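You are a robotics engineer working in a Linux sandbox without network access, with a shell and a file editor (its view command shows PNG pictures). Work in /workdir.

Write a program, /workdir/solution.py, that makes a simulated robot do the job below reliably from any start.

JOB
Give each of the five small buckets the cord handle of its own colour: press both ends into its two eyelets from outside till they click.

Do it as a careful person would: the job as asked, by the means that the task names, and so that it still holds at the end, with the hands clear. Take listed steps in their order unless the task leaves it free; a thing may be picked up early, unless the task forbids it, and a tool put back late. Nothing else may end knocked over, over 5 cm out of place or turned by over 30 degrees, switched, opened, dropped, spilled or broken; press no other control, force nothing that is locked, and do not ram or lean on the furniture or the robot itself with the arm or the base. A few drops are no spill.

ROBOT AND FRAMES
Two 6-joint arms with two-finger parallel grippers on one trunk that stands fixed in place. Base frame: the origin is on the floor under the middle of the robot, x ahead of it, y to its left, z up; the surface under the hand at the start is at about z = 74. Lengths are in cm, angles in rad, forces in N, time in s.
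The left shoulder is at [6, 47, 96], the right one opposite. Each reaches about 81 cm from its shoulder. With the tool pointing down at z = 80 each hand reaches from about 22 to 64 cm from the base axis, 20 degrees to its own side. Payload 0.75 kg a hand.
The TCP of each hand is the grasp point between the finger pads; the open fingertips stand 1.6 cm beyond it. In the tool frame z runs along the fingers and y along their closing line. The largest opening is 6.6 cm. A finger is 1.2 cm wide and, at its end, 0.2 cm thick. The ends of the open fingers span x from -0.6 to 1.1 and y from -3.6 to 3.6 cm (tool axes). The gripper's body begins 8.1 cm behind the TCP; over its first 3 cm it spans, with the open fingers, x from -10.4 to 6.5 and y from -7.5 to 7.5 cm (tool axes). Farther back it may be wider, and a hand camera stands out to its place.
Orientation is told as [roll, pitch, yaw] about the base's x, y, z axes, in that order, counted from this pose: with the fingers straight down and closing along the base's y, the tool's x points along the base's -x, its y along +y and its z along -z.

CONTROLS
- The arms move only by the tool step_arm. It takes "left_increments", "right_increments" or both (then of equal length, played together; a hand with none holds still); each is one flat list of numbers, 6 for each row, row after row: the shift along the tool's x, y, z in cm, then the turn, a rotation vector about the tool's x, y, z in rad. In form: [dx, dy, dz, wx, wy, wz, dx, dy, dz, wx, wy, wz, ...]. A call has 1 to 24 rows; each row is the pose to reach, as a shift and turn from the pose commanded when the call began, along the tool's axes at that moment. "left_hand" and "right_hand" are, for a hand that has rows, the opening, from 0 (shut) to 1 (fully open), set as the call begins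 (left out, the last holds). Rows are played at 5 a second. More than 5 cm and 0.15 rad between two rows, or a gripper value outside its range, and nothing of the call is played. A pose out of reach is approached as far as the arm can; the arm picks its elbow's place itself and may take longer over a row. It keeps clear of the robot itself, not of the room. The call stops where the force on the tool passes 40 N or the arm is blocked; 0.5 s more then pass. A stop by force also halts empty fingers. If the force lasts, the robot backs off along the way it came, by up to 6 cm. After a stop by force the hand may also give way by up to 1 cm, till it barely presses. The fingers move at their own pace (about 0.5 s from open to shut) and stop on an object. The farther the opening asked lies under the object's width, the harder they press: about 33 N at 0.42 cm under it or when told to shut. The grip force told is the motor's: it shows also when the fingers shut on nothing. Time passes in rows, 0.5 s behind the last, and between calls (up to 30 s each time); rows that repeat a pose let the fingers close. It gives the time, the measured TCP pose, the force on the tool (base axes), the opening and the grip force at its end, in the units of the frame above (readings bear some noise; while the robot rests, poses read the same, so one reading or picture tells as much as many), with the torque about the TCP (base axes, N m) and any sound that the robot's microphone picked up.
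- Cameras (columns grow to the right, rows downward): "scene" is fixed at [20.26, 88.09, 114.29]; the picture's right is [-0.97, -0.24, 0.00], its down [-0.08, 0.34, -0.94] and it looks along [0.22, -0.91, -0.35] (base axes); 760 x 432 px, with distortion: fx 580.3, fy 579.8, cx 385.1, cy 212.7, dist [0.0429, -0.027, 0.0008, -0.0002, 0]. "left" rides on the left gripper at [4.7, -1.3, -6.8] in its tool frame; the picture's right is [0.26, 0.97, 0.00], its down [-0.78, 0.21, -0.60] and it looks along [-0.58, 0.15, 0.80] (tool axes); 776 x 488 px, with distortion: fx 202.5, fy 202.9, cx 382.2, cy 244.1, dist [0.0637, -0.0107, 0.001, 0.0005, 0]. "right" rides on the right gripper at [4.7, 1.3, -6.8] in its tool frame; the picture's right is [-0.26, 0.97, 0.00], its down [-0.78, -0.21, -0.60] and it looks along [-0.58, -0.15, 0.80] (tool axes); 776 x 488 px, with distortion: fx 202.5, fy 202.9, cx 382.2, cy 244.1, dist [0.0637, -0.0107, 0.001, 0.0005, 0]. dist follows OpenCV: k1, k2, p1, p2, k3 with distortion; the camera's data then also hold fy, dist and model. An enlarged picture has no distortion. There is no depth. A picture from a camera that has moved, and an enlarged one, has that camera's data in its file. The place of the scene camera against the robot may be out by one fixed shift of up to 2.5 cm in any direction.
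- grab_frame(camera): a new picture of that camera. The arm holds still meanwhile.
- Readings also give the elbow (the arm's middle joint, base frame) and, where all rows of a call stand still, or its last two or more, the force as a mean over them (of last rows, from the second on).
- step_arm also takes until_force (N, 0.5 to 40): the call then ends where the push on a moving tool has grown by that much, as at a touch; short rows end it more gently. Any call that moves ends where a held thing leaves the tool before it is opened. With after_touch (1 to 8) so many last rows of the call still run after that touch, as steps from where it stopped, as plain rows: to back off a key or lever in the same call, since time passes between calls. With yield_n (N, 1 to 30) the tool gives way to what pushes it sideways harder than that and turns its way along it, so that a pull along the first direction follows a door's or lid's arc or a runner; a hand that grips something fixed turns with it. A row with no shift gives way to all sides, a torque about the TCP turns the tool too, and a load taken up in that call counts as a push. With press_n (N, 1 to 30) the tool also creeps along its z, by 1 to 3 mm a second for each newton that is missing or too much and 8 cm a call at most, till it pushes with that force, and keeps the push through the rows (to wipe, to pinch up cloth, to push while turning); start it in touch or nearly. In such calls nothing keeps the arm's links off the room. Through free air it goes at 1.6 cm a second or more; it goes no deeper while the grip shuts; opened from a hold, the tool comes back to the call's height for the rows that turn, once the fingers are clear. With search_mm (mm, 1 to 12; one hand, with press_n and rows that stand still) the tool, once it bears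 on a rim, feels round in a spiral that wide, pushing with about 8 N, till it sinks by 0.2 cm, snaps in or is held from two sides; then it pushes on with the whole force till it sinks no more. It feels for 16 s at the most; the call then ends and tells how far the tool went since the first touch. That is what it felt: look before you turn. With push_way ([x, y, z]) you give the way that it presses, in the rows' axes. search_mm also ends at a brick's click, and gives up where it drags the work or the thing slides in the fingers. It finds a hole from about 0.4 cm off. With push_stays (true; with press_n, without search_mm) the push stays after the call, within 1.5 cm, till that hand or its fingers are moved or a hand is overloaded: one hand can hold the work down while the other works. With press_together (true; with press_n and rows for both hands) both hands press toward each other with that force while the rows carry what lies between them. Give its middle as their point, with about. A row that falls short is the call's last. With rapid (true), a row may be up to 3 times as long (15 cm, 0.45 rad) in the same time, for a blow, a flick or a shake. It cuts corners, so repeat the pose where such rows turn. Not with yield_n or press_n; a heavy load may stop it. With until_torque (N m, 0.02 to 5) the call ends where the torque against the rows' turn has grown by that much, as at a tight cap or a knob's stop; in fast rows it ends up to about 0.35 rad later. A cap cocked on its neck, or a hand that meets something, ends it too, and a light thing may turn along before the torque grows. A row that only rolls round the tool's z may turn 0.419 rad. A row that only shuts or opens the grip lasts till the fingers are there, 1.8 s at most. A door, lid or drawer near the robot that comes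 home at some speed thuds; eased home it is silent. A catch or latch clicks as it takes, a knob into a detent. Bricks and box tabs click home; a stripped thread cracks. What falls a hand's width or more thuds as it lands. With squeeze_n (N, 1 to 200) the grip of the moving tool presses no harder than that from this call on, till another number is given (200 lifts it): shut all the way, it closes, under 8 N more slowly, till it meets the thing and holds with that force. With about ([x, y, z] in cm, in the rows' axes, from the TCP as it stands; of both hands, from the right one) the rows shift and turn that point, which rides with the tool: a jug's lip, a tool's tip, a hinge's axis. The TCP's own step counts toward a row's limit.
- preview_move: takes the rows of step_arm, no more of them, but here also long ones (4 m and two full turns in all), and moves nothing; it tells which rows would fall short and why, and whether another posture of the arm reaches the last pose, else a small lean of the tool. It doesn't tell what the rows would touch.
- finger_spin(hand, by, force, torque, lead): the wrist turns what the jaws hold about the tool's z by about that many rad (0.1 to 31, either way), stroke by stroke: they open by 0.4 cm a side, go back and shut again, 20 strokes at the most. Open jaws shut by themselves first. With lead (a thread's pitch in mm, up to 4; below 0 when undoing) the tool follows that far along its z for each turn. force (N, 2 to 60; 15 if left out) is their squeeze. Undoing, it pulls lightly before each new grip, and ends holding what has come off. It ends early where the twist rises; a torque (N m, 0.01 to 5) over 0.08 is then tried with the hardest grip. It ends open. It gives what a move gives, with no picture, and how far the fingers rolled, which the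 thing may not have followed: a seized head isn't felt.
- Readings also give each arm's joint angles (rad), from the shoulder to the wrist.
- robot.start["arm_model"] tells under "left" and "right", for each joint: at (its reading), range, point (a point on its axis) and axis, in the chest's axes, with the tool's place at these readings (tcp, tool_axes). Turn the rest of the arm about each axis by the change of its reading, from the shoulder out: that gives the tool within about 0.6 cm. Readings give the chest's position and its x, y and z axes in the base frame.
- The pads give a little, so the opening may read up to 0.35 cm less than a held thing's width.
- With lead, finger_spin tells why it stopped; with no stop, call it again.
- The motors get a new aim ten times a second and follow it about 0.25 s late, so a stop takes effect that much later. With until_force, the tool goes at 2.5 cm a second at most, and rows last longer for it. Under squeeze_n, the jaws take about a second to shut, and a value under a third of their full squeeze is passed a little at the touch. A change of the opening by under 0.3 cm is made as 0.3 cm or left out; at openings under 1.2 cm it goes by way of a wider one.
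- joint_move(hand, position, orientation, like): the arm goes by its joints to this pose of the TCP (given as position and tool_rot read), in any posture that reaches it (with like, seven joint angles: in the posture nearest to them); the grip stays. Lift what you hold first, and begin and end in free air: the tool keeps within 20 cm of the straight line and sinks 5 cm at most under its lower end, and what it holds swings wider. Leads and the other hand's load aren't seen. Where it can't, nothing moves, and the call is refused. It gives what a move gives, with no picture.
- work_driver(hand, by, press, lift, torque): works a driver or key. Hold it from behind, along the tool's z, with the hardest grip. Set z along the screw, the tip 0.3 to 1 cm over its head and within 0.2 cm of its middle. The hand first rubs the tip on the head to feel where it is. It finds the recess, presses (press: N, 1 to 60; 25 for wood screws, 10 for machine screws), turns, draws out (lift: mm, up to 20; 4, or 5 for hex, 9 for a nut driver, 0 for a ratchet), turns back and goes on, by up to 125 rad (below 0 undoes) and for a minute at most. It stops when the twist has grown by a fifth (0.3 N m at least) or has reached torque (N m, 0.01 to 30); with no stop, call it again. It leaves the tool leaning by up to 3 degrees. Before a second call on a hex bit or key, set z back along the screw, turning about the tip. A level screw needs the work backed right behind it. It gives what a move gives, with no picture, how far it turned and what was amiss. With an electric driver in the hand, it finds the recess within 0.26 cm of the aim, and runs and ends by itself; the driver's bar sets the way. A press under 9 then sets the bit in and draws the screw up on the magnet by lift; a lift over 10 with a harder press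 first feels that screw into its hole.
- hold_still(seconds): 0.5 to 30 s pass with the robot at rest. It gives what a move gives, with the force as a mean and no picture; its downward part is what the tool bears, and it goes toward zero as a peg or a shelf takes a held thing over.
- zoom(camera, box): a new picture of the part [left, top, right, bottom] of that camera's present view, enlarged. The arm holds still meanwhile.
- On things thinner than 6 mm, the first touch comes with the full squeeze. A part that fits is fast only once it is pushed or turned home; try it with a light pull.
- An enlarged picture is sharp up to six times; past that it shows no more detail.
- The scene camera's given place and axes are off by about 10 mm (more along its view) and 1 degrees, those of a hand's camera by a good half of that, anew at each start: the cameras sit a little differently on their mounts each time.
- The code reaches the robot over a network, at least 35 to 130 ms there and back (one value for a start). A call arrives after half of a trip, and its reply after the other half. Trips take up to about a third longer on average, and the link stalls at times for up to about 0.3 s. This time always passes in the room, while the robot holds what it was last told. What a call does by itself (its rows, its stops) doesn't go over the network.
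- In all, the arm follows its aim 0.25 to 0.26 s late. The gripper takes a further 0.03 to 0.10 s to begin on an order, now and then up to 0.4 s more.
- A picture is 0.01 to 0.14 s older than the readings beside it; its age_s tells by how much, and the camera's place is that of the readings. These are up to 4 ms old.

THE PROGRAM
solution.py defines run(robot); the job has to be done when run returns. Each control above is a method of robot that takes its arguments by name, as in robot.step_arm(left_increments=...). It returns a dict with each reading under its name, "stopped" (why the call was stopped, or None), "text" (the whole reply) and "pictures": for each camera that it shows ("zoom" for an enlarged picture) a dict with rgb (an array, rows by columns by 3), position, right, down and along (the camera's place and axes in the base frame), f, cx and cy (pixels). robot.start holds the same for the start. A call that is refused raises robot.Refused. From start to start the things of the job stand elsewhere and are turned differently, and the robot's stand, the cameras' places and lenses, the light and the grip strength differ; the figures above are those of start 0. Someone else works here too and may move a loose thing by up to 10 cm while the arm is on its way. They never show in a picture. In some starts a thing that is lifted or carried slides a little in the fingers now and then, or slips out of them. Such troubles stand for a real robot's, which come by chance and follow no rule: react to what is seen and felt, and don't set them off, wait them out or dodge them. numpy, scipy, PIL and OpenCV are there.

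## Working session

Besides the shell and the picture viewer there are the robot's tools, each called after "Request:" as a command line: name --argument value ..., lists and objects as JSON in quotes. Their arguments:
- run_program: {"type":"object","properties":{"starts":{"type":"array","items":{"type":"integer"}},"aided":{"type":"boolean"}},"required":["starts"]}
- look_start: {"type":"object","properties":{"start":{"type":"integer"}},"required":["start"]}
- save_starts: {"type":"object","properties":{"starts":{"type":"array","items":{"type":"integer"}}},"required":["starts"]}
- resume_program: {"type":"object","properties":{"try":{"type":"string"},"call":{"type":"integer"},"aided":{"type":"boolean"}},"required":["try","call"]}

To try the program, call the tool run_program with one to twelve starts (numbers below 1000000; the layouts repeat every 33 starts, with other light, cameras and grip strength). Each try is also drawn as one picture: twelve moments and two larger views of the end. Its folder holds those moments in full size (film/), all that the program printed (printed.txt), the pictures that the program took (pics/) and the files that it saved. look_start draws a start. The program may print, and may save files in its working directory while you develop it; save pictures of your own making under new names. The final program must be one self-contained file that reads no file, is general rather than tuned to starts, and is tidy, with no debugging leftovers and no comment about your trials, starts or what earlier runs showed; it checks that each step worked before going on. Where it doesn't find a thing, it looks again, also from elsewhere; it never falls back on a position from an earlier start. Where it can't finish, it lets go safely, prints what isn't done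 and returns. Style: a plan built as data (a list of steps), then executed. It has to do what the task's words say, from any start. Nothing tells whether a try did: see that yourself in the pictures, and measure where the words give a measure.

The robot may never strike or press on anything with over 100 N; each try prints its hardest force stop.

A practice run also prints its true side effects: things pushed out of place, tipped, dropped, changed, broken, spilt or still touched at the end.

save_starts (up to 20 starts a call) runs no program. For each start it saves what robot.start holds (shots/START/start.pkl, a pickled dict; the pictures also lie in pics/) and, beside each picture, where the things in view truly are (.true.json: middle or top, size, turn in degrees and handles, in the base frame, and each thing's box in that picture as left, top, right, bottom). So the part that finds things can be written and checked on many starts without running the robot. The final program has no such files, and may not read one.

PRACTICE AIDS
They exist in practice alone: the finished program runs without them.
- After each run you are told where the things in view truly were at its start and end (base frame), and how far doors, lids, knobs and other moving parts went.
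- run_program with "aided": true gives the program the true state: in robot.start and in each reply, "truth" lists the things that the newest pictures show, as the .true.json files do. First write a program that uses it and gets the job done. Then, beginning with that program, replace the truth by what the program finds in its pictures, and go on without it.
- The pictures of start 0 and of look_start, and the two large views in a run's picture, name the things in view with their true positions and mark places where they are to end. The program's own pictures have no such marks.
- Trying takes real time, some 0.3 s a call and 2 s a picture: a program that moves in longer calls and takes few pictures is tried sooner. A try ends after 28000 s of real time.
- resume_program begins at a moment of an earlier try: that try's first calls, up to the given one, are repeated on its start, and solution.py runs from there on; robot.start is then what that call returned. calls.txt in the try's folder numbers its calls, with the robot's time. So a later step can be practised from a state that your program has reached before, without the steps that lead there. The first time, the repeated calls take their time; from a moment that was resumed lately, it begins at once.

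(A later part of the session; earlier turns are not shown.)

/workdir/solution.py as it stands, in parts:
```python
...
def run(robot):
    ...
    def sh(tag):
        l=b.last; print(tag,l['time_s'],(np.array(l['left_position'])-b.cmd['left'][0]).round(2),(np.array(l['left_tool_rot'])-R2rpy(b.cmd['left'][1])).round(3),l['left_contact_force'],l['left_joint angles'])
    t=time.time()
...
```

View /workdir/dev/m.jpg

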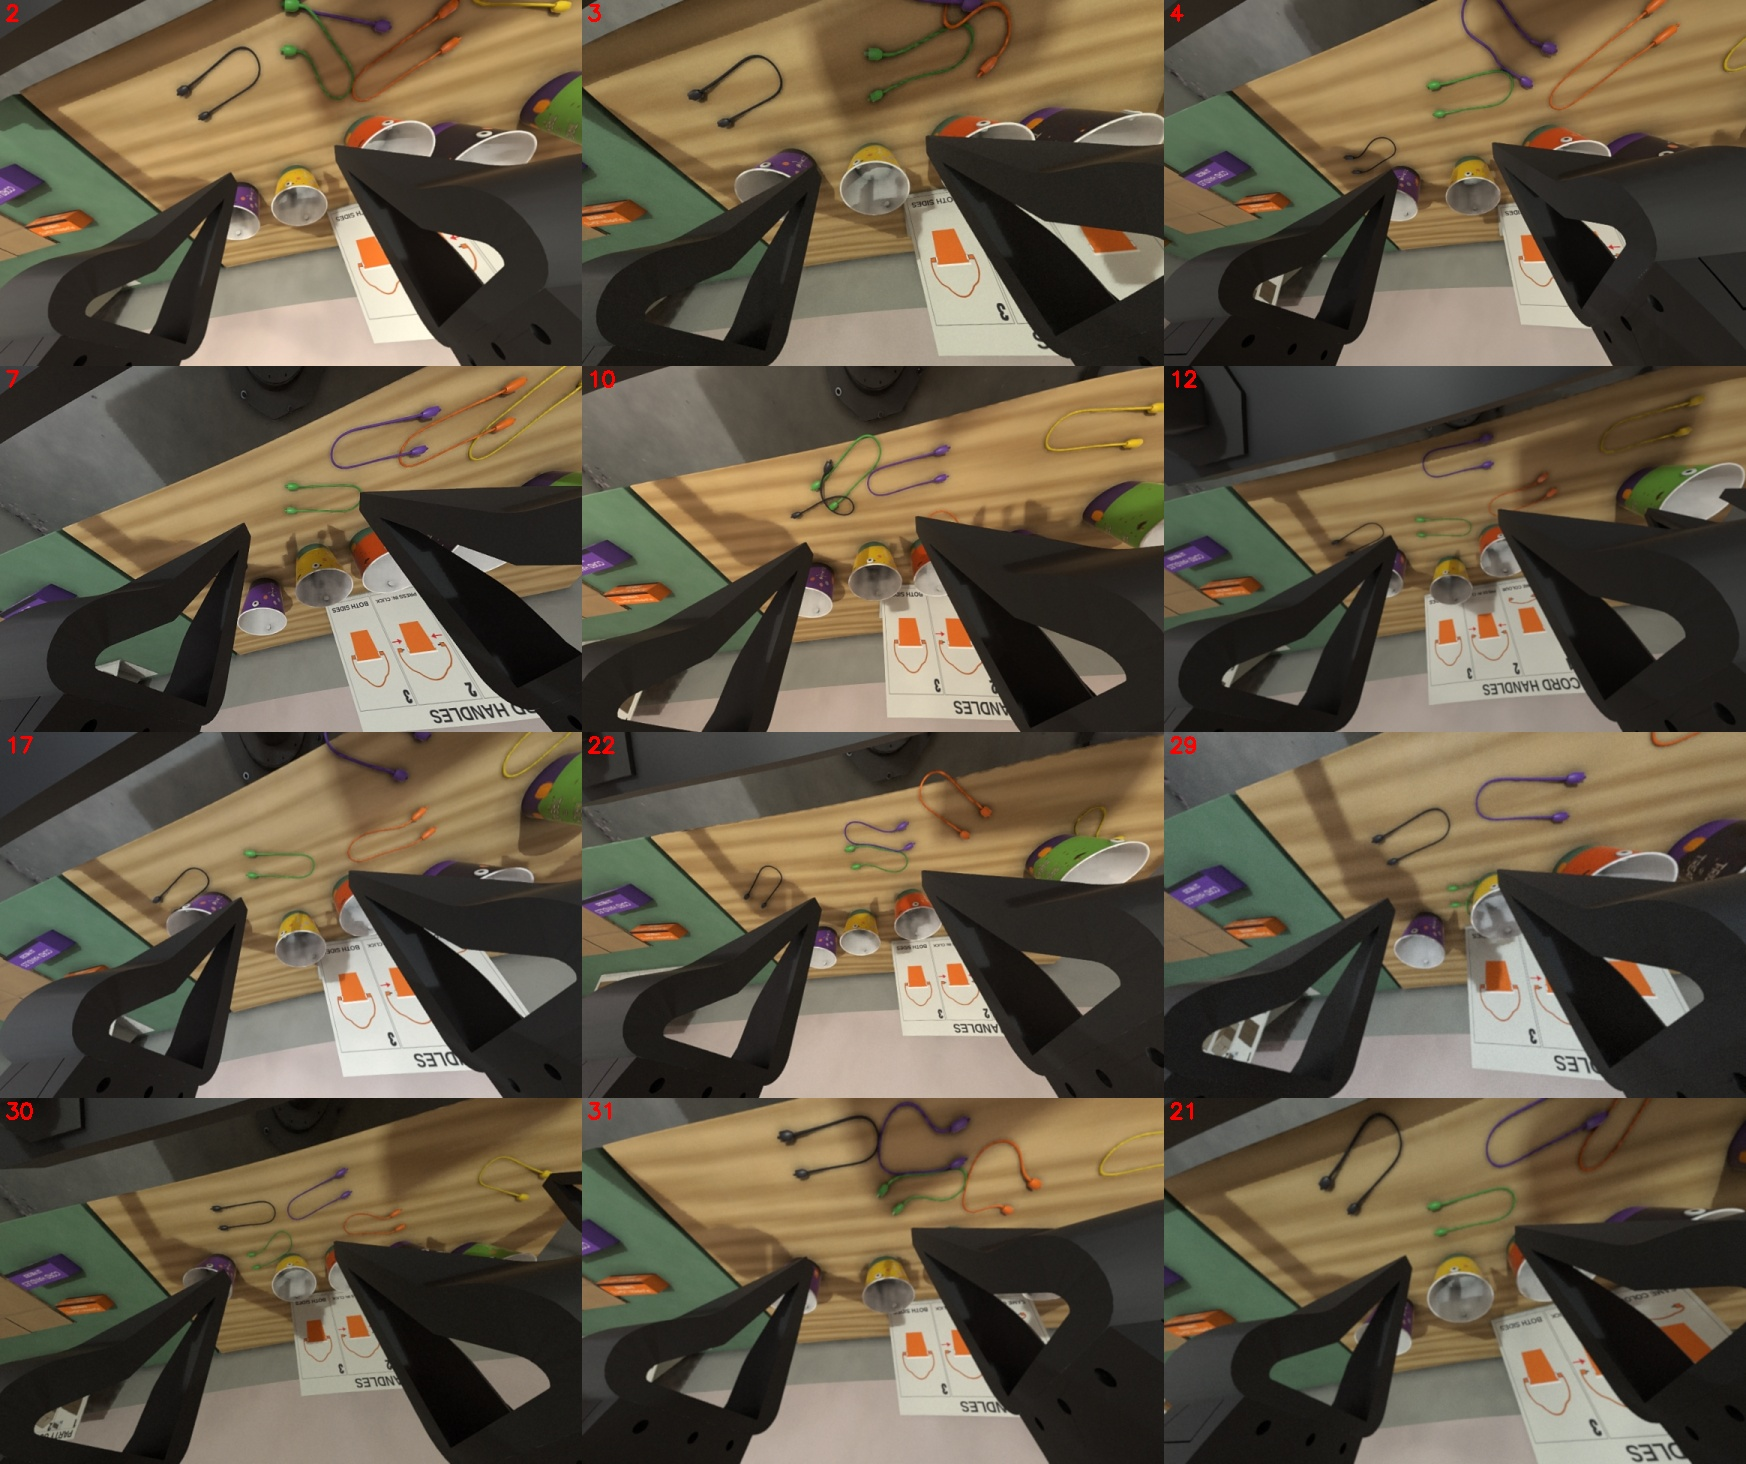

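```bash
cd /workdir; mkdir -p src; cat > src/a_head.py <<'E'
import cv2
import numpy as np
from scipy import ndimage
from scipy.optimize import least_squares
from scipy.spatial.transform import Rotation

UP = np.array([0.0, 0.0, 1.0])
FINGERS_DOWN = np.diag([-1.0, 1.0, -1.0])


def unit(v):
    v = np.asarray(v, float)
    return v / np.maximum(np.linalg.norm(v, axis=-1, keepdims=True), 1e-9)


def turn(rotvec):
    return cv2.Rodrigues(np.asarray(rotvec, float))[0]


def turn_of(matrix):
    return Rotation.from_matrix(matrix).as_rotvec()


def wrap(angle):
    return (angle + np.pi) % (2 * np.pi) - np.pi


def heading(angle):
    return np.array([np.cos(angle), np.sin(angle), 0.0])


def bearing(v):
    return float(np.arctan2(v[1], v[0]))


def facing(yaw, pitch=0.0, roll=0.0):
    """Tool axes with the camera looking along yaw; pitch swings the fingertips that way."""
    return turn([0, 0, yaw]) @ turn([roll, 0, 0]) @ turn([0, -pitch, 0]) @ FINGERS_DOWN

E
cat > src/b_arm.py <<'E'

class Arm:
    JOINTS = [0, 1, 3, 4, 5, 6]
    STICTION = np.array([0.004, 0.009, 0.013, 0.003, 0.003, 0.002])

    def __init__(self, rig, side):
        self.rig, self.side = rig, side
        model = rig.reading["arm_model"][side]
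        chest = np.array(rig.reading["chest position"])
        self.at = np.array(model["at"])[self.JOINTS]
        self.limits = np.array(model["range"])[self.JOINTS]
        self.points = np.array(model["point"])[self.JOINTS] + chest
        self.axes = unit(np.array(model["axis"])[self.JOINTS])
        self.tool = (np.array(model["tcp"]) + chest, turn(turn_of(np.array(model["tool_axes"]).T)))
        self.shoulder = self.points[1]
        self.aim = self.pose
        self.sag = np.zeros(6)

    def read(self, name):
        return np.array(self.rig.reading[f"{self.side}_{name}"], float)

    @property
    def pose(self):
        return self.read("position"), Rotation.from_euler("xyz", self.read("tool_rot")).as_matrix() @ FINGERS_DOWN

    @property
    def joints(self):
        return self.read("joint angles")[self.JOINTS]

    def chain(self, joints):
        rot, shift, points, axes = np.eye(3), np.zeros(3), [], []
        for point, axis, angle in zip(self.points, self.axes, joints - self.at):
            points.append(rot @ point + shift)
            axes.append(rot @ axis)
            rot = rot @ turn(axis * angle)
            shift = points[-1] - rot @ point
        return rot @ self.tool[0] + shift, rot @ self.tool[1], np.array(points), np.array(axes)

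    def solve(self, place, rot, seed=None, margin=0.0):
        if seed is None:
            seed = self.at.copy()
            seed[0] += self.axes[0, 2] * wrap(bearing(place - self.shoulder) - bearing(self.tool[0] - self.shoulder))
            _, now, _, axes = self.chain(seed)
            seed[5] += turn_of(rot @ now.T) @ axes[5]
        joints = np.array(seed, float)
        for _ in range(30):
            p, r, points, axes = self.chain(joints)
            error = np.r_[place - p, 20 * turn_of(rot @ r.T)]
            if np.abs(error).max() < 2e-3:
                joints = wrap(joints)
                inside = (joints > self.limits[:, 0] + margin) & (joints < self.limits[:, 1] - margin)
                return joints if inside.all() else None
            jac = np.vstack([np.cross(axes, p - points).T, 20 * axes.T])
            step = np.linalg.solve(jac.T @ jac + 0.05 * np.eye(6), jac.T @ error)
            joints += step * min(1.0, 0.4 / np.abs(step).max())
        return None

    def rows(self, poses):
        p0, r0 = self.aim
        return [float(v) for p, r in poses for v in np.r_[r0.T @ (p - p0), turn_of(r0.T @ r)]]

    def route(self, goal, pace=4.0):
        p0, r0 = self.aim
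        p1, r1 = self.chain(goal)[:2]
        start = self.solve(p0, r0, self.joints, -1.0)
        count = int(np.ceil(max(np.linalg.norm(p1 - p0) / pace, 1e-3)))
        while True:
            parts = np.arange(count + 1) / count
            rots = [self.chain(start + t * (goal - start))[1] for t in parts]
            if max(np.linalg.norm(turn_of(a.T @ b)) for a, b in zip(rots, rots[1:])) < 0.145:
                return [(p0 + t * (p1 - p0), r) for t, r in zip(parts[1:], rots[1:])]
            count += 1 + count // 8

    def play(self, poses, opening=None, **options):
        if opening is not None:
            options[f"{self.side}_hand"] = opening / 6.6
        for first in range(0, len(poses), 24):
            part = poses[first:first + 24]
            reply = self.rig.step(**{f"{self.side}_increments": self.rows(part)}, **options)
            self.aim = part[-1]
            if reply["stopped"]:
                self.aim, self.sag = self.pose, np.zeros(6)
                break
        return reply

    def go(self, place, rot=None, opening=None, pace=4.0, within=None, **options):
        rot = self.pose[1] if rot is None else rot
        place = np.array(place, float)
        goal = self.solve(place, rot)
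        if goal is None:
            raise RuntimeError("out of reach")
        for _ in range(4):
            before = self.solve(*self.pose, self.joints, -1.0)
            lead = self.STICTION * np.clip((goal - before) / 0.001, -1, 1)
            order = goal + self.sag + lead
            reply = self.play(self.route(order, pace), opening, **options)
            if reply["stopped"]:
                break
            after = self.solve(*self.pose, self.joints, -1.0)
            self.sag += np.clip(goal - after, -0.01, 0.01)
            note("go", self.side, "dq", ((goal - before) * 1000).round(), "err", ((after - goal) * 1000).round(1), (self.pose[0] - place).round(2), "sag", (self.sag * 1000).round(1))
            if within is None or np.linalg.norm(self.pose[0] - place) < within:
                break
        return reply

    def grip(self, opening, **options):
        return self.play([self.aim], opening, **options)


class Rig:
    def __init__(self, robot):
        self.robot, self.reading = robot, robot.start
        self.left, self.right = Arm(self, "left"), Arm(self, "right")

    def step(self, **arguments):
        self.reading = self.robot.step_arm(**arguments)
        return self.reading

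E
cat > dev/harness.py <<'E'

# ---- development harness (not part of the final program) ----
import pickle as _pk, os as _os, traceback as _tb, time as _tm
np.set_printoptions(suppress=True, linewidth=200, precision=3)
_log = []
_logf = [None]
def note(*a):
    if _logf[0] is None: _logf[0] = open('log.txt', 'w')
    print(f'[{len(_log)}]', *a, file=_logf[0], flush=True)
class _Spy:
    def __init__(s, robot):
        s._r = robot; s.start = robot.start; s.Refused = robot.Refused
    def __getattr__(s, name):
        f = getattr(s._r, name)
        def call(**k):
            r = f(**k)
            e = {a: b for a, b in r.items() if a != 'pictures'}
            e['call'] = name; e['args'] = k
            for c, p in r.get('pictures', {}).items():
                e['pic'] = {a: b for a, b in p.items() if a != 'rgb'}
                e['npic'] = sum('pic' in x for x in _log)
            _log.append(e)
            return r
        return call
def run(robot):
    try:
        _main(_Spy(robot))
    except Exception:
        note(_tb.format_exc()); print(_tb.format_exc()[-600:])
    finally:
        _pk.dump(dict(start={a: b for a, b in robot.start.items() if a != 'pictures'}, log=_log), open('log.pkl', 'wb'))
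E
cat > dev/e1.py <<'E'
def _main(robot):
    rig=Rig(robot); L,R=rig.left,rig.right
    R.go([30,-40,100],facing(0))
    def snap(a): robot.grab_frame(camera=a.side)
    for a,s in ((L,1),(R,-1)):
        for p,yaw,pit in (([35,25,95],0,-.3),([35,25,95],-1.5,0),([35,25,95],1.5,0),([35,8,95],-1.57,0),([35,8,84],-1.57,0),([35,8,84],-3,0),([35,8,84],0,0),([35,8,84],1.5,0)):
            p=np.array(p,float)*[1,s,1]
            a.go(p,facing(s*yaw,pit),within=0.08); snap(a)
        p=np.array([35,8*s,84.]); r=facing(-1.57*s)
        a.go(p,r,within=.05)
        for d in ([.2,0,0],[0,.2,0],[0,0,.2],[-.2,0,-.2],[0,-1,0],[0,0,.1],[0,1,0]):
            p=p+d; note('step',d); a.go(p,r,within=.05)
        for o in (6.6,3,1.2):
            a.grip(o); robot.zoom(camera=a.side,box=[280,150,490,290])
        snap(a)
        a.grip(6.6)
        a.go([35,8*s,95],r); a.go([30,40*s,100],facing(0))
E
cat > dev/mk.sh <<'E'
#!/bin/bash
cd /workdir; cat src/*.py dev/harness.py "$@" > solution.py; python3 -c "import ast;ast.parse(open('/workdir/solution.py').read())"
E
chmod +x dev/mk.sh; dev/mk.sh dev/e1.py
```

```text
(no output)
```

Request:
run_program --starts '[0,33,66]'

```text
start 0: the program ran to its end; ended at 179 s after 163 calls; force stops 0; side effects: none; picture: runs/005_start0/film.png
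truly, at the start (base frame, cm): cord handle middle [31.6, -5.0, 74.3]; cord end middle [29.0, -13.3, 74.6], turned -2.0 degrees; cord end middle [33.6, -13.5, 74.6], turned 178.0 degrees; cord handle middle [32.6, -22.9, 74.3]; cord end middle [27.8, -30.1, 74.6], turned -16.0 degrees; cord end middle [32.3, -31.6, 74.6], turned 160.0 degrees; cord handle middle [31.4, 12.8, 74.3]; cord end middle [30.3, 21.5, 74.6], turned -6.0 degrees; cord end middle [35.0, 20.8, 74.6], turned 169.0 degrees; cord handle middle [30.3, 25.8, 74.3]; cord end middle [27.6, 34.1, 74.6], turned 4.0 degrees; cord end middle [32.4, 34.3, 74.6], turned 179.0 degrees; cord handle middle [36.1, -9.4, 74.3]; cord end middle [31.4, -2.0, 74.6], turned 18.0 degrees; cord end middle [36.1, -0.6, 74.6], turned -166.0 degrees; small bucket middle [51.1, 17.9, 79.4], turned -99.0 degrees
truly, at the end (base frame, cm): cord handle middle [31.6, -5.0, 74.3]; cord end middle [29.0, -13.3, 74.6], turned -2.0 degrees; cord end middle [33.6, -13.5, 74.6], turned 178.0 degrees; cord handle middle [32.6, -22.9, 74.3]; cord end middle [27.8, -30.1, 74.6], turned -16.0 degrees; cord end middle [32.3, -31.6, 74.6], turned 160.0 degrees; cord handle middle [31.4, 12.8, 74.3]; cord end middle [30.3, 21.5, 74.6], turned -6.0 degrees; cord end middle [35.0, 20.8, 74.6], turned 169.0 degrees; cord handle middle [30.3, 25.8, 74.3]; cord end middle [27.6, 34.1, 74.6], turned 4.0 degrees; cord end middle [32.4, 34.3, 74.6], turned 179.0 degrees; cord handle middle [36.1, -9.4, 74.3]; cord end middle [31.4, -2.0, 74.6], turned 18.0 degrees; cord end middle [36.1, -0.6, 74.6], turned -166.0 degrees; small bucket middle [44.5, -33.7, 79.4], turned -111.0 degrees

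start 33: the program ran to its end; ended at 165 s after 165 calls; force stops 0; side effects: none; picture: runs/005_start33/film.png
truly, at the start (base frame, cm): cord handle middle [31.6, -5.0, 74.3]; cord end middle [29.0, -13.3, 74.6], turned -2.0 degrees; cord end middle [33.6, -13.5, 74.6], turned 178.0 degrees; cord handle middle [32.6, -22.9, 74.3]; cord end middle [27.8, -30.1, 74.6], turned -16.0 degrees; cord end middle [32.3, -31.6, 74.6], turned 160.0 degrees; cord handle middle [31.4, 12.8, 74.3]; cord end middle [30.3, 21.5, 74.6], turned -6.0 degrees; cord end middle [35.0, 20.8, 74.6], turned 169.0 degrees; cord handle middle [30.3, 25.8, 74.3]; cord end middle [27.6, 34.1, 74.6], turned 4.0 degrees; cord end middle [32.4, 34.3, 74.6], turned 179.0 degrees; cord handle middle [36.1, -9.4, 74.3]; cord end middle [31.4, -2.0, 74.6], turned 18.0 degrees; cord end middle [36.1, -0.6, 74.6], turned -166.0 degrees; small bucket middle [51.5, 3.0, 79.4], turned -86.0 degrees
truly, at the end (base frame, cm): cord handle middle [31.6, -5.0, 74.3]; cord end middle [29.0, -13.3, 74.6], turned -2.0 degrees; cord end middle [33.6, -13.5, 74.6], turned 178.0 degrees; cord handle middle [32.6, -22.9, 74.3]; cord end middle [27.8, -30.1, 74.6], turned -16.0 degrees; cord end middle [32.3, -31.6, 74.6], turned 160.0 degrees; cord handle middle [31.4, 12.8, 74.3]; cord end middle [30.3, 21.5, 74.6], turned -6.0 degrees; cord end middle [35.0, 20.8, 74.6], turned 169.0 degrees; cord handle middle [30.3, 25.8, 74.3]; cord end middle [27.6, 34.1, 74.6], turned 4.0 degrees; cord end middle [32.4, 34.3, 74.6], turned 179.0 degrees; cord handle middle [36.1, -9.4, 74.3]; cord end middle [31.4, -2.0, 74.6], turned 18.0 degrees; cord end middle [36.1, -0.6, 74.6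], turned -166.0 degrees; small bucket middle [44.5, -33.7, 79.4], turned -111.0 degrees

start 66: the program ran to its end; ended at 166 s after 160 calls; force stops 0; side effects: none; picture: runs/005_start66/film.png
truly, at the start (base frame, cm): cord handle middle [31.6, -5.0, 74.3]; cord end middle [29.0, -13.3, 74.6], turned -2.0 degrees; cord end middle [33.6, -13.5, 74.6], turned 178.0 degrees; cord handle middle [32.6, -22.9, 74.3]; cord end middle [27.8, -30.1, 74.6], turned -16.0 degrees; cord end middle [32.3, -31.6, 74.6], turned 160.0 degrees; cord handle middle [31.4, 12.8, 74.3]; cord end middle [30.3, 21.5, 74.6], turned -6.0 degrees; cord end middle [35.0, 20.8, 74.6], turned 169.0 degrees; cord handle middle [30.3, 25.8, 74.3]; cord end middle [27.6, 34.1, 74.6], turned 4.0 degrees; cord end middle [32.4, 34.3, 74.6], turned 179.0 degrees; cord handle middle [36.1, -9.4, 74.3]; cord end middle [31.4, -2.0, 74.6], turned 18.0 degrees; cord end middle [36.1, -0.6, 74.6], turned -166.0 degrees; small bucket middle [46.2, 38.6, 79.4], turned -80.0 degrees
truly, at the end (base frame, cm): cord handle middle [31.6, -5.0, 74.3]; cord end middle [29.0, -13.3, 74.6], turned -2.0 degrees; cord end middle [33.6, -13.5, 74.6], turned 178.0 degrees; cord handle middle [32.6, -22.9, 74.3]; cord end middle [27.8, -30.1, 74.6], turned -16.0 degrees; cord end middle [32.3, -31.6, 74.6], turned 160.0 degrees; cord handle middle [31.4, 12.8, 74.3]; cord end middle [30.3, 21.5, 74.6], turned -6.0 degrees; cord end middle [35.0, 20.8, 74.6], turned 169.0 degrees; cord handle middle [30.3, 25.8, 74.3]; cord end middle [27.6, 34.1, 74.6], turned 4.0 degrees; cord end middle [32.4, 34.3, 74.6], turned 179.0 degrees; cord handle middle [36.1, -9.4, 74.3];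 cord end middle [31.4, -2.0, 74.6], turned 18.0 degrees; cord end middle [36.1, -0.6, 74.6], turned -166.0 degrees; small bucket middle [44.5, -33.7, 79.4], turned -111.0 degrees
```

```bash
cd /workdir; head -48 $(ls -d runs/* | tail -1)/log.txt; df -h /workdir | tail -1
```

```text
[1] go right dq [-607. -553.  683.   -5. -140. -605.] err [ 0.3  4.1 13.   7.2 -3.5 -3.3] [-0.29  0.07 -0.48] sag [ -0.3  -4.1 -10.   -7.2   3.5   3.3]
[2] go left dq [ 46.  54. 173. 159.  21.  14.] err [ 1.1 -2.4  5.6 -4.6 -4.  -2. ] [-0.05  0.09 -0.08] sag [-1.1  2.4 -5.6  4.6  4.   2. ]
[3] go left dq [-1.  2. -6.  5.  4.  2.] err [  0.4   3.  -13.2   0.4   3.9   6.7] [ 0.24 -0.18  0.22] sag [-1.5 -0.7  4.4  4.1  0.1 -4.8]
[4] go left dq [-0. -3. 13. -0. -4. -7.] err [-1.3  3.2  9.2  1.1 -2.4  0.5] [-0.17  0.14 -0.34] sag [-0.2 -3.9 -4.8  3.   2.5 -5.3]
[5] go left dq [ 1. -3. -9. -1.  2. -0.] err [  2.3   2.5 -12.4  -1.7   2.7  -0.9] [ 0.22 -0.2   0.21] sag [-2.5 -6.4  5.2  4.8 -0.1 -4.4]
[7] go left dq [   84.  -162.   200.  -158.  -288. -1380.] err [ 1.8  6.7 11.8 -2.7 -0.2  4.9] [-0.3   0.21 -0.57] sag [ -4.3 -13.1  -4.8   7.5   0.1  -9.2]
[8] go left dq [ -2.  -7. -12.   3.   0.  -5.] err [ -4.1   0.4 -10.8   2.6  -3.7  -5.9] [ 0.38 -0.16  0.29] sag [ -0.3 -13.5   5.2   4.9   3.7  -3.3]
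[9] go left dq [ 4. -0. 11. -3.  4.  6.] err [ 0.8 -1.3 11.4  3.   0.8 -1.2] [-0.34  0.15 -0.27] sag [ -1.1 -12.2  -4.8   1.9   3.   -2.1]
[10] go left dq [ -1.   1. -11.  -3.  -1.   1.] err [  0.8  -1.6 -11.7  -3.7   1.8   2.1] [ 0.28 -0.16  0.39] sag [ -1.8 -10.6   5.2   5.6   1.2  -4.2]
[12] go left dq [  -1.    2.   12.    5.   -3. 2998.] err [-2.1 -1.2 13.   3.4 -3.1 -6.3] [-0.26  0.21 -0.32] sag [ 0.2 -9.4 -4.8  2.2  4.4  2.1]
[13] go left dq [  2.   1. -13.  -3.   3.   6.] err [  1.2  -1.5 -10.5   0.7   5.6   0. ] [ 0.13 -0.17  0.35] sag [-1.  -7.8  5.2  1.6 -1.2  2.1]
[14] go left dq [-1.  2. 10. -1. -6. -0.] err [-0.4 -2.2 12.5 -4.5 -3.9  7.2] [-0.18  0.26 -0.27] sag [-0.6 -5.7 -4.8  6.   2.7 -5.1]
[15] go left dq [  0.   2. -12.   4.   4.  -7.] err [-0.5 -1.7 -7.   4.  -2.1 -0.8] [ 0.17 -0.2   0.26] sag [-0.1 -4.   2.2  2.1  4.8 -4.3]
[17] go left dq [  283.   398.  -579.    -5.   193. -2786.] err [  1.3   1.9 -10.6  -7.1   9.7   0.4] [ 0.1  -0.01  0.22] sag [-1.5 -5.9 12.2  9.2 -4.9 -4.7]
[18] go left dq [ -1.  -2.  11.   7. -10.  -0.] err [-0.1  2.9 12.2 -3.2 -2.5 -2.5] [-0.1   0.25 -0.5 ] sag [-1.4 -8.9  2.2 12.4 -2.4 -2.2]
[19] go left dq [  0.  -3. -12.   3.   2.   3.] err [ 0.3  2.2 -9.6  2.6  0.6  5.9] [ 0.08 -0.22  0.18] sag [ -1.7 -11.   11.8   9.8  -3.1  -8.1]
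[20] go left dq [-0. -2. 10. -3. -1. -6.] err [-0.4  2.2 12.7  0.7 -0.7 -1.4] [-0.18  0.25 -0.48] sag [ -1.3 -13.2   1.8   9.2  -2.4  -6.7]
[22] go left dq [   0.  120.  164.   -1. -298.    2.] err [  0.1 -17.1   7.4   0.2   1.1  -3.9] [-0.05  0.05  0.63] sag [-1.5 -3.2 -5.6  9.  -3.5 -2.8]
[23] go left dq [-0. 17. -7. -0. -1.  4.] err [ -1.   -1.8 -16.4   0.4   0.9  -2.1] [ 0.36 -0.41  0.53] sag [-0.4 -1.5  4.4  8.6 -4.4 -0.6]
[24] go left dq [ 1.  2. 16. -0. -1.  2.] err [-0.2  0.2  6.9 -2.8 -0.2  5.1] [-0.09  0.22 -0.19] sag [-0.2 -1.6 -2.4 11.4 -4.2 -5.7]
[25] go left dq [ 0. -0. -7.  3.  0. -5.] err [ -0.6   0.5 -14.6  -2.1   1.5   1.4] [ 0.32 -0.32  0.37] sag [ 0.3 -2.1  7.6 13.5 -5.7 -7.1]
[27] go left dq [    1.    -0.    14.     2.    -2. -1431.] err [ 2.8  1.8 11.4  3.9 -9.1  4. ] [-0.3   0.06 -0.39] sag [ -2.5  -3.9  -2.4   9.6   3.4 -11.1]
[28] go left dq [ -3.  -2. -11.  -4.   9.  -4.] err [ -0.5   0.8 -14.1  -5.2   7.2  -5.2] [ 0.28 -0.18  0.34] sag [-2.  -4.7  7.6 14.8 -3.9 -5.9]
[29] go left dq [ 0. -1. 14.  5. -7.  5.] err [-0.9  0.3 12.3  9.2 -4.7 -5.2] [-0.29  0.19 -0.34] sag [-1.  -5.  -2.4  5.6  0.8 -0.8]
[30] go left dq [  1.  -0. -12.  -9.   5.   5.] err [  0.5   1.6 -17.7  -4.2   8.4   4.3] [ 0.28 -0.29  0.4 ] sag [-1.5 -6.6  7.6  9.8 -7.6 -5.1]
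[32] go left dq [  -0.   -2.   18.    6.   -8. 2995.] err [ 0.8  0.5 12.3 -2.9 -6.  -2.9] [-0.17  0.25 -0.35] sag [-2.3 -7.1 -2.4 12.7 -1.6 -2.2]
[33] go left dq [ -1.  -0. -12.   3.   6.   3.] err [ -1.9   1.2 -13.9   5.7   4.1   5.6] [ 0.21 -0.3   0.32] sag [-0.5 -8.2  7.6  7.  -5.7 -7.8]
[34] go left dq [ 2. -1. 14. -6. -4. -6.] err [ 1.6  0.2 14.3 -6.  -7.3  4.4] [-0.18  0.29 -0.39] sag [ -2.1  -8.5  -2.4  13.    1.5 -12.2]
[35] go left dq [ -2.  -0. -14.   6.   7.  -4.] err [ -2.4  -0.4 -15.3   3.3   6.6  -5.8] [ 0.27 -0.27  0.43] sag [ 0.2 -8.1  7.6  9.7 -5.1 -6.4]
[37] go left dq [   2.    0.   15.   -3.   -8. 1506.] err [ 2.7 -0.5 16.3 -2.6 -8.5 -2.1] [-0.29  0.25 -0.41] sag [-2.4 -7.6 -2.4 12.3  3.4 -4.3]
[38] go left dq [ -3.   0. -16.   3.   9.   2.] err [ -1.6  -0.4 -14.9   1.9  10.2   1.6] [ 0.21 -0.21  0.42] sag [-0.9 -7.2  7.6 10.4 -6.6 -5.8]
[39] go left dq [  2.   0.  15.  -2. -10.  -2.] err [  2.4   0.4  16.2  -2.  -11.5   2.3] [-0.26  0.21 -0.45] sag [-3.3 -7.6 -2.4 12.3  3.4 -8.2]
[40] go left dq [ -2.  -0. -16.   2.  12.  -2.] err [ -3.7   1.2 -16.3   5.1   9.8  -2. ] [ 0.27 -0.21  0.38] sag [ 0.4 -8.8  7.6  7.2 -6.4 -6.2]
[42] go left dq [    4.    -1.    16.    -6.    -9. -3068.] err [ 3.9 -1.1 15.9 -4.7 -9.2  4.1] [-0.29  0.21 -0.37] sag [ -3.5  -7.7  -2.4  11.9   2.8 -10.3]
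[43] go left dq [ -4.   1. -16.   5.   9.  -4.] err [ -0.7  -0.8 -13.7   0.2   5.9  -1.7] [ 0.23 -0.26  0.41] sag [-2.8 -6.9  7.6 11.7 -3.1 -8.6]
[44] go left dq [ 1.  1. 14. -0. -6.  2.] err [-0.7 -0.8 14.9  1.1 -7.2 -2.2] [-0.2   0.29 -0.36] sag [-2.2 -6.1 -2.4 10.6  4.1 -6.4]
[45] go left dq [  1.   1. -15.  -1.   7.   2.] err [  1.4  -0.  -13.3  -3.2   8.8   3.8] [ 0.15 -0.22  0.36] sag [ -3.5  -6.1   7.6  13.7  -4.7 -10.2]
[45] step [0.2, 0, 0]
[46] go left dq [-5.  4.  7.  3. -6. -7.] err [-3.1 -2.7  8.3  3.6 -3.2 -5.7] [-0.04  0.2  -0.09] sag [-0.4 -3.4 -0.8 10.2 -1.5 -4.4]
[47] go left dq [ 3.  3. -8. -4.  3.  6.] err [-0.2 -1.3 -6.2  0.2 -1.1 -1.3] [ 0.15 -0.19  0.23] sag [-0.2 -2.1  5.4  9.9 -0.4 -3.2]
[48] go left dq [ 0.  1.  6. -0.  1.  1.] err [ 1.1  1.9  6.7 -1.3  3.   2.7] [-0.21  0.23 -0.27] sag [-1.3 -4.  -1.3 11.2 -3.4 -5.9]
[49] go left dq [-1. -2. -7.  1. -3. -3.] err [-0.6  2.3 -6.   2.  -3.7 -2.5] [ 0.14 -0.2   0.05] sag [-0.7 -6.3  4.7  9.2  0.3 -3.4]
[49] step [0, 0.2, 0]
[50] go left dq [-2. -7. 15. -2. -0. -0.] err [-2.   6.7 13.8 -1.3 -3.9  1.7] [-0.19  0.45 -0.69] sag [  1.2 -13.   -5.3  10.6   4.3  -5.1]
[51] go left dq [  2.  -7. -14.   1.   4.  -2.] err [  2.4   5.8 -13.4  -0.7   8.4  -1.3] [ 0.04 -0.23  0.08] sag [ -1.2 -18.8   4.7  11.2  -4.2  -3.8]
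[52] go left dq [-2. -6. 13.  1. -8.  1.] err [-1.2  5.2 13.2  1.6 -8.5 -0.9] [-0.18  0.29 -0.6 ] sag [  0.  -24.   -5.3   9.7   4.4  -2.9]
[53] go left dq [  1.  -5. -13.  -2.   9.   1.] err [  1.5   1.  -13.2  -4.3   5.7   7.4] [ 0.19 -0.25  0.31] sag [ -1.5 -24.9   4.7  13.9  -1.3 -10.4]
[53] step [0, 0, 0.2]
/dev/vda        252G  1.6G   80G   2% /
```

```bash
cd /workdir; python3 -c "import matplotlib" ; cat > dev/lib.py <<'E'
import pickle,glob,json,os,sys
src=''.join(open(f).read() for f in sorted(glob.glob('/workdir/src/*.py')))
exec(compile(src,'SRC','exec'))
np.set_printoptions(suppress=True,linewidth=200,precision=3)
def note(*a): pass
class FR:
    def __init__(s,start): s.start=start
def load(run):
    run=run if run.startswith('/') else '/workdir/runs/'+run
    d=pickle.load(open(run+'/log.pkl','rb'))
    fs=[f for f in sorted(glob.glob(run+'/pics/*.png'),key=lambda f:int(os.path.basename(f).split('_')[0]))]
    es=[e for e in d['log'] if 'pic' in e]
    fs=fs[len(fs)-len(es):]
    last=d['start']
    for i,e in enumerate(d['log']):
        e['i']=i+1
        if 'left_position' in e: last=e
        if 'pic' in e: e['file']=fs[e['npic']]; e['read']=last
    d['pics']=es
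    return d
def rgb(e): return cv2.imread(e['file'])[...,::-1].copy()
def plot(series,name='/workdir/dev/m.jpg',n=3,w=420,h=300):
    ims=[]
    for title,sets in series:
        im=np.full((h,w,3),255,np.uint8)
        X=np.concatenate([np.array(s[0],float) for s in sets]);Y=np.concatenate([np.array(s[1],float) for s in sets])
        x0,x1,y0,y1=X.min(),X.max()+1e-9,Y.min(),Y.max()+1e-9
        f=lambda x,y:(int(10+(x-x0)/(x1-x0)*(w-20)),int(h-10-(y-y0)/(y1-y0)*(h-40)))
        cv2.line(im,f(x0,0),f(x1,0),(200,200,200));cv2.line(im,f(0,y0),f(0,y1),(200,200,200))
        for k,s in enumerate(sets):
            for x,y in zip(*s): cv2.circle(im,f(x,y),2,[(0,0,255),(0,150,0),(255,0,0),(0,150,255),(200,0,200),(0,0,0)][k%6],-1)
        cv2.putText(im,f'{title} x[{x0:.3g},{x1:.3g}] y[{y0:.3g},{y1:.3g}]',(3,15),0,.45,(0,0,0))
        cv2.rectangle(im,(0,0),(w-1,h-1),(0,0,0)); ims.append(im)
    while len(ims)%n: ims.append(ims[0]*0)
    cv2.imwrite(name,np.vstack([np.hstack(ims[i:i+n]) for i in range(0,len(ims),n)]))
def tile(ims,n=2,w=776,h=None,name='/workdir/dev/m.jpg',labels=None):
    h=h or int(w*488/776); out=[]
    for k,im in enumerate(ims):
        if im.ndim==2: im=np.dstack([im]*3)
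        s=min(w/im.shape[1],h/im.shape[0]); im=cv2.resize(im.astype(np.uint8),None,fx=s,fy=s,interpolation=cv2.INTER_AREA)[:h,:w]
        o=np.zeros((h,w,3),np.uint8); o[:im.shape[0],:im.shape[1]]=im[...,::-1]
        if labels: cv2.putText(o,str(labels[k]),(4,14),0,0.45,(0,0,0),3); cv2.putText(o,str(labels[k]),(4,14),0,0.45,(255,255,255),1)
        out.append(o)
    while len(out)%n: out.append(out[0]*0)
    cv2.imwrite(name,np.vstack([np.hstack(out[i:i+n]) for i in range(0,len(out),n)]),[1,92])
E
cat > dev/t1.py <<'E'
from lib import *
S=[[] for j in range(6)]
for run in ('005_start0','005_start33','005_start66'):
    d=load(run); rig=Rig(FR(d['start']))
    for a in (rig.left,rig.right):
        rig.reading=d['start']; p,R=a.pose; X=[];Y=[]
        for e in d['log']:
            k=a.side+'_increments'
            if k in e['args']:
                qb=a.solve(*a.pose,a.joints,-1)
                row=np.array(e['args'][k][-6:]); p,R=p+R@row[:3],R@turn(row[3:])
                rig.reading=e
                qa=a.solve(*a.pose,a.joints,-1); qc=a.solve(p,R,a.joints,-1)
                X.append(np.clip(qa-qb,-.05,.05)*1000);Y.append((qc-qa)*1000)
        X=np.array(X);Y=np.array(Y)
        for j in range(6): S[j].append((X[:,j],Y[:,j]))
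plot([(f'j{j}',S[j]) for j in range(6)])
E
cd dev; python3 t1.py
```

```text
Traceback (most recent call last):
  File "<string>", line 1, in <module>
    import matplotlib
ModuleNotFoundError: No module named 'matplotlib'
```

View /workdir/dev/m.jpg

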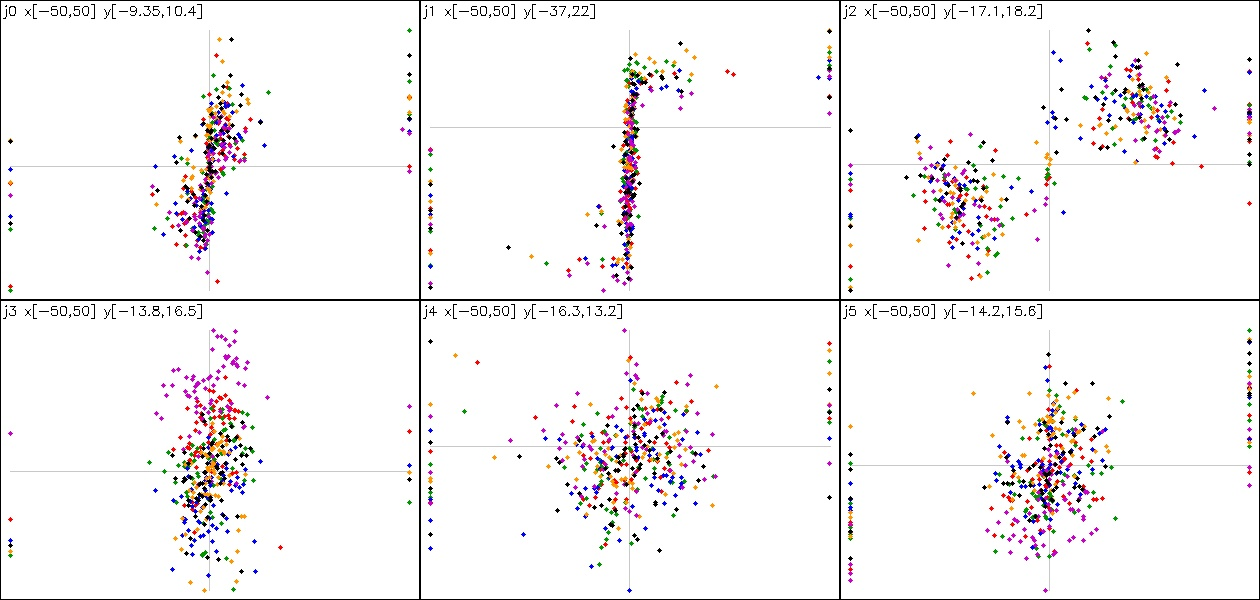

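```bash
cd /workdir/dev; cat > t1.py <<'E'
from lib import *
d=load('005_start0'); rig=Rig(FR(d['start'])); a=rig.left
p,R=a.pose
for e in d['log'][:60]:
    k=a.side+'_increments'
    if k in e['args']:
        qb=a.solve(*a.pose,a.joints,-1); jb=a.joints; qcb=a.solve(p,R,a.joints,-1)
        row=np.array(e['args'][k][-6:]); p,R=p+R@row[:3],R@turn(row[3:])
        rig.reading=e
        qa=a.solve(*a.pose,a.joints,-1); qc=a.solve(p,R,a.joints,-1)
        if e['i']>36: print(e['i'],'dcmd',((qc-qcb)*1e3).round(),'dq',((qa-qb)*1e3).round(),'dj',((a.joints-jb)*1e3).round(),'lag',((qc-qa)*1e3).round())
E
python3 t1.py
```

```text
37 dcmd [  11.   17.   35.   -9.   -0. 1508.] dq [   4.    1.   21.   -5.    2. 1499.] dj [   3.    0.   21.   -5.    0. 1499.] lag [ 3.  1.  9.  3. -3.  6.]
38 dcmd [ -8.  -4. -36.   8.  -6.   5.] dq [ -1.   0. -24.   3.  -7.  10.] dj [ -2.   0. -22.   4.  -7.  12.] lag [-3. -3. -2.  9. -2.  1.]
39 dcmd [ 6. -2. 36. -6. 11. -9.] dq [ 3.  1. 31. -3.  3.  1.] dj [ 4.  0. 31. -4.  3. -1.] lag [ -0.  -6.   3.   6.   6. -10.]
40 dcmd [ -8.  -5. -36.   8.   2.  -6.] dq [ -2.  -1. -20.   6.   4.  -9.] dj [ -2.   0. -21.   5.   4.  -7.] lag [ -6. -10. -13.   7.   4.  -7.]
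42 dcmd [    6.    10.    28.   -11.    -5. -3066.] dq [   -1.    -1.    13.    -5.    -1. -3066.] dj [   -2.     0.    12.    -3.     0. -3069.] lag [ 1.  1.  2.  1.  0. -7.]
43 dcmd [  3.   4. -36.   4.   4.   2.] dq [  2.   1. -23.  -3.   3.  -0.] dj [  2.   0. -24.  -3.   3.   2.] lag [  2.   4. -10.   8.   2.  -5.]
44 dcmd [-9. -2. 36.  6. -7.  1.] dq [-4.  0. 20.  7. -1. -1.] dj [-3.  0. 21.  6. -1. -2.] lag [-4.  3.  6.  7. -4. -2.]
45 dcmd [ 11.   0. -33. -10.  -0.   3.] dq [  4.   0. -15.  -5.  -2.   1.] dj [  5.   0. -16.  -5.  -4.   2.] lag [  3.   3. -12.   3.  -2.  -1.]
46 dcmd [-13.   7.  27.   8.  10.  -7.] dq [-7. -0. 11.  1.  5. -0.] dj [-7.  0. 11.  2.  5. -2.] lag [-3. 10.  5.  9.  3. -7.]
47 dcmd [ 10.   4. -35.  -0.  -6.  -3.] dq [  3.   5. -25.   2.   0.  -6.] dj [  3.   5. -27.   2.   2.  -5.] lag [ 3.  9. -5.  6. -4. -4.]
48 dcmd [-10. -16.  36.  -7.  -2.   7.] dq [-6.  0. 23. -2. -3. -0.] dj [-7.  0. 25. -2. -3.  0.] lag [-1. -7.  8.  2. -3.  3.]
49 dcmd [ 12.  -1. -33.   6.   8.   3.] dq [  9.  -0. -21.   1.   7.   8.] dj [  9.   0. -23.   0.   7.   9.] lag [ 3. -7. -4.  7. -2. -2.]
50 dcmd [-15.  -8.  45.  -3. -15. -12.] dq [ -6.   1.  30.   0. -10.  -6.] dj [ -5.   0.  32.   0. -11.  -7.] lag [ -6. -16.  11.   4.  -7.  -8.]
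51 dcmd [ -0.  -6. -33.  -0.   7.  -2.] dq [ -2.  -1. -14.  -2.  -1.  -2.] dj [ -2.   0. -16.  -2.   0.  -2.] lag [ -5. -21.  -7.   6.   1.  -7.]
52 dcmd [ 7. -5. 33.  6.  2.  4.] dq [-0.  0.  9.  6.  8. -1.] dj [ 0.  0. 12.  5.  5.  0.] lag [  3. -26.  16.   6.  -5.  -2.]
53 dcmd [  2.  -5. -28. -10. -12.   2.] dq [  3.  -1. -14.  -5.  -6.   2.] dj [  2.  -2. -16.  -5.  -3.   0.] lag [  2. -31.   2.   1. -11.  -2.]
54 dcmd [-10.  -8.  34.   7.  11.  -2.] dq [-1. -7. 22.  1.  0. -3.] dj [ 0. -5. 23.  0.  0.  0.] lag [ -6. -32.  14.   8.  -1.  -2.]
55 dcmd [  2.   0. -36.  -2.   5.   5.] dq [ -1.   0. -25.   0.   8.   3.] dj [ -2.  -2. -24.   2.   7.   0.] lag [ -3. -32.   3.   5.  -3.   0.]
56 dcmd [ 5. -2. 36. -2. -9. -3.] dq [-0. -4. 29. -0. -8. -0.] dj [ 0. -3. 28.  0. -7.  0.] lag [  2. -30.  10.   4.  -5.  -2.]
57 dcmd [  2.  21. -36.   2.  11.   0.] dq [  1.  -0. -23.   1.   9.  -2.] dj [  0.   0. -21.   0.   7.   0.] lag [ 4. -9. -3.  5. -3. -0.]
58 dcmd [  4.   3.  41.  -3. -18.   7.] dq [  7.  -2.  38.  -4. -24.  11.] dj [  7.   0.  35.  -3. -19.  11.] lag [ 0. -4. -0.  5.  3. -4.]
59 dcmd [-12.   4. -36.   8.  16. -10.] dq [ -6.   0. -31.   4.  20. -10.] dj [ -5.   0. -32.   3.  17.  -9.] lag [-5. -0. -5.  9. -0. -4.]
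60 dcmd [ 10.   4.  34.  -7. -14.   8.] dq [-0. -0. 21.  1. -9. -1.] dj [ 0.  0. 21.  0. -9.  0.] lag [ 5.  4.  8.  1. -6.  5.]
```

```bash
cd /workdir/dev; cat > t1.py <<'E'
from lib import *
d=load('005_start0'); rig=Rig(FR(d['start'])); a=rig.left
p,R=a.pose; L=[];rows=[];C=[];J=[]
for e in d['log']:
    k=a.side+'_increments'
    if k in e['args']:
        row=np.array(e['args'][k][-6:]); p,R=p+R@row[:3],R@turn(row[3:])
        pb,Rb=a.pose
        rig.reading=e
        qa=a.solve(*a.pose,a.joints,-1); qc=a.solve(p,R,a.joints,-1)
        L.append((qc-qa)*1e3); rows.append(row); C.append(Rotation.from_matrix(R@FINGERS_DOWN).as_euler('xyz')); J.append(qc)
        if 62<e['i']<85: print(e['i'],(row[3:]*1e3).round(1),(turn_of(Rb.T@a.pose[1])*1e3).round(),L[-1].round(), len(e['args'][k])//6)
L=np.array(L);rows=np.array(rows);C=np.array(C);J=np.array(J)
fr=lambda x,u:(x/u-np.round(x/u))
for j in (3,4,5): x=L[:,j]-L[:,j].mean(); print(j,x.std(),[round((x[k:]*x[:-k]).mean()/x.var(),2) for k in (1,2,3,4)])
for u in (.01,.02,np.pi/180,np.pi/360): print(u,np.corrcoef(L[:,5],fr(rows[:,5],u))[0,1],np.corrcoef(L[:,5],fr(C[:,2],u))[0,1],np.corrcoef(L[:,5],fr(J[:,5],u))[0,1])
E
python3 t1.py
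```

```text
63 [ 2.6  8.7 -3.5] [7. 7. 0.] [-0. 12. -7.  3.  5.  4.] 1
64 [-0.9  5.8  1.1] [ 7. 15.  2.] [  1. -11.   7.   2.   1.   6.] 1
65 [-20.5 -40.6  -5.1] [-13. -22.  -7.] [  1. -14.  -2.   7.  -5.   3.] 1
66 [12.2 27.4  8.4] [ 9. 16.  3.] [ -1. -18.  12.   3.  -4.  -3.] 1
67 [-12.5 -28.3  -0.3] [ -9. -18.  -2.] [  0. -21.  -6.   6.   5.  -5.] 1
68 [11.4 28.4  1.2] [18. 30.  2.] [ -2. -33.  13.   2.  -6.  -5.] 1
69 [-23.9 -43.5   4.2] [-21. -28.   7.] [  4. -30.  -6.   9.  -4.   1.] 1
70 [ 34.4  44.6 -15.9] [ 18.  17. -12.] [ -2. -14.   1.   6.   4.   0.] 1
71 [-23.3 -17.7  20.8] [-15. -15.  10.] [ 5. -9. -4.  0. -3. -2.] 1
72 [0. 0. 0.] [-1. -2.  2.] [ 4. -9. -3.  0. -2.  0.] 1
74 [0. 0. 0.] [-5. -4.  2.] [ 3. -8. -2.  2.  3.  1.] 1
76 [0. 0. 0.] [-4.  3.  0.] [ 1. -9. -2.  7.  3. -4.] 1
79 [0. 0. 0.] [2. 1. 0.] [ 1. -8. -1.  6.  1. -4.] 1
80 [ -3.5 -14.7 -16.8] [ 8.  3. -9.] [ -2. -28. -14.   7.  12.   2.] 3
81 [  -13.8    20.2 -1569.2] [    8.   -16. -1567.] [-1. -5. -5. -9. 10.  9.] 11
3 4.245228059952376 [np.float64(0.37), np.float64(0.38), np.float64(0.33), np.float64(0.31)]
4 4.403004691622183 [np.float64(0.22), np.float64(-0.04), np.float64(0.3), np.float64(0.12)]
5 4.513702270032057 [np.float64(0.38), np.float64(-0.13), np.float64(0.01), np.float64(0.07)]
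0.01 0.08509111059462213 -0.10204322680600725 0.019025902844609834
0.02 0.1732992947395506 -0.036514011859679604 -0.2622662618123665
0.017453292519943295 0.028049410465973028 0.05059200268375242 0.30932225929001794
0.008726646259971648 -0.008852363599365018 -0.1816004889109968 -0.10182911704233001
```

```bash
cd /workdir; cat > dev/e1.py <<'E'
def _main(robot):
    rig=Rig(robot); L,R=rig.left,rig.right
    a=L
    a.go([35,20,86],facing(-1.57))
    def sh(t):
        qa=a.solve(*a.pose,a.joints,-1); qc=a.solve(*a.aim,a.joints,-1)
        note(t,rig.reading['time_s'],((qc-qa)*1e3).round(),((qc-a.joints)*1e3).round(),a.pose[0])
    sh('arr')
    for i in range(4): a.play([a.aim]); sh('zero')
    for i in range(3): rig.reading=robot.hold_still(seconds=0.5); sh('hold')
    for i in range(3): rig.step(left_increments=[0]*6); sh('exact0')
    for o in (3,6.6,6.6): a.grip(o); sh('grip')
    for i in range(4): a.play([(a.aim[0]+[.1,0,0],a.aim[1])]); sh('x')
    for i in range(4): a.play([(a.aim[0],a.aim[1]@turn([0,0,.004]))]); sh('rz')
    for i in range(4): a.play([(a.aim[0],a.aim[1]@turn([0,0,.004]))]*3); sh('rz3')
    for i in range(4): rig.step(left_increments=[0.1,0,0,0,0,0]); a.aim=(a.aim[0]+a.aim[1][:,0]*.1,a.aim[1]); sh('exactx')
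E
dev/mk.sh dev/e1.py
```

```text
(no output)
```

Request:
run_program --starts '[0]'

```text
start 0: the program ran to its end; ended at 31 s after 30 calls; force stops 0; side effects: none; picture: runs/006_start0/film.png
truly, at the start (base frame, cm): cord handle middle [31.6, -5.0, 74.3]; cord end middle [29.0, -13.3, 74.6], turned -2.0 degrees; cord end middle [33.6, -13.5, 74.6], turned 178.0 degrees; cord handle middle [32.6, -22.9, 74.3]; cord end middle [27.8, -30.1, 74.6], turned -16.0 degrees; cord end middle [32.3, -31.6, 74.6], turned 160.0 degrees; cord handle middle [31.4, 12.8, 74.3]; cord end middle [30.3, 21.5, 74.6], turned -6.0 degrees; cord end middle [35.0, 20.8, 74.6], turned 169.0 degrees; cord handle middle [30.3, 25.8, 74.3]; cord end middle [27.6, 34.1, 74.6], turned 4.0 degrees; cord end middle [32.4, 34.3, 74.6], turned 179.0 degrees; cord handle middle [36.1, -9.4, 74.3]; cord end middle [31.4, -2.0, 74.6], turned 18.0 degrees; cord end middle [36.1, -0.6, 74.6], turned -166.0 degrees; small bucket middle [51.1, 17.9, 79.4], turned -99.0 degrees
truly, at the end (base frame, cm): cord handle middle [31.6, -5.0, 74.3]; cord end middle [29.0, -13.3, 74.6], turned -2.0 degrees; cord end middle [33.6, -13.5, 74.6], turned 178.0 degrees; cord handle middle [32.6, -22.9, 74.3]; cord end middle [27.8, -30.1, 74.6], turned -16.0 degrees; cord end middle [32.3, -31.6, 74.6], turned 160.0 degrees; cord handle middle [31.4, 12.8, 74.3]; cord end middle [30.3, 21.5, 74.6], turned -6.0 degrees; cord end middle [35.0, 20.8, 74.6], turned 169.0 degrees; cord handle middle [30.3, 25.8, 74.3]; cord end middle [27.6, 34.1, 74.6], turned 4.0 degrees; cord end middle [32.4, 34.3, 74.6], turned 179.0 degrees; cord handle middle [36.1, -9.4, 74.3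]; cord end middle [31.4, -2.0, 74.6], turned 18.0 degrees; cord end middle [36.1, -0.6, 74.6], turned -166.0 degrees; small bucket middle [51.1, 17.9, 79.4], turned -99.0 degrees
```

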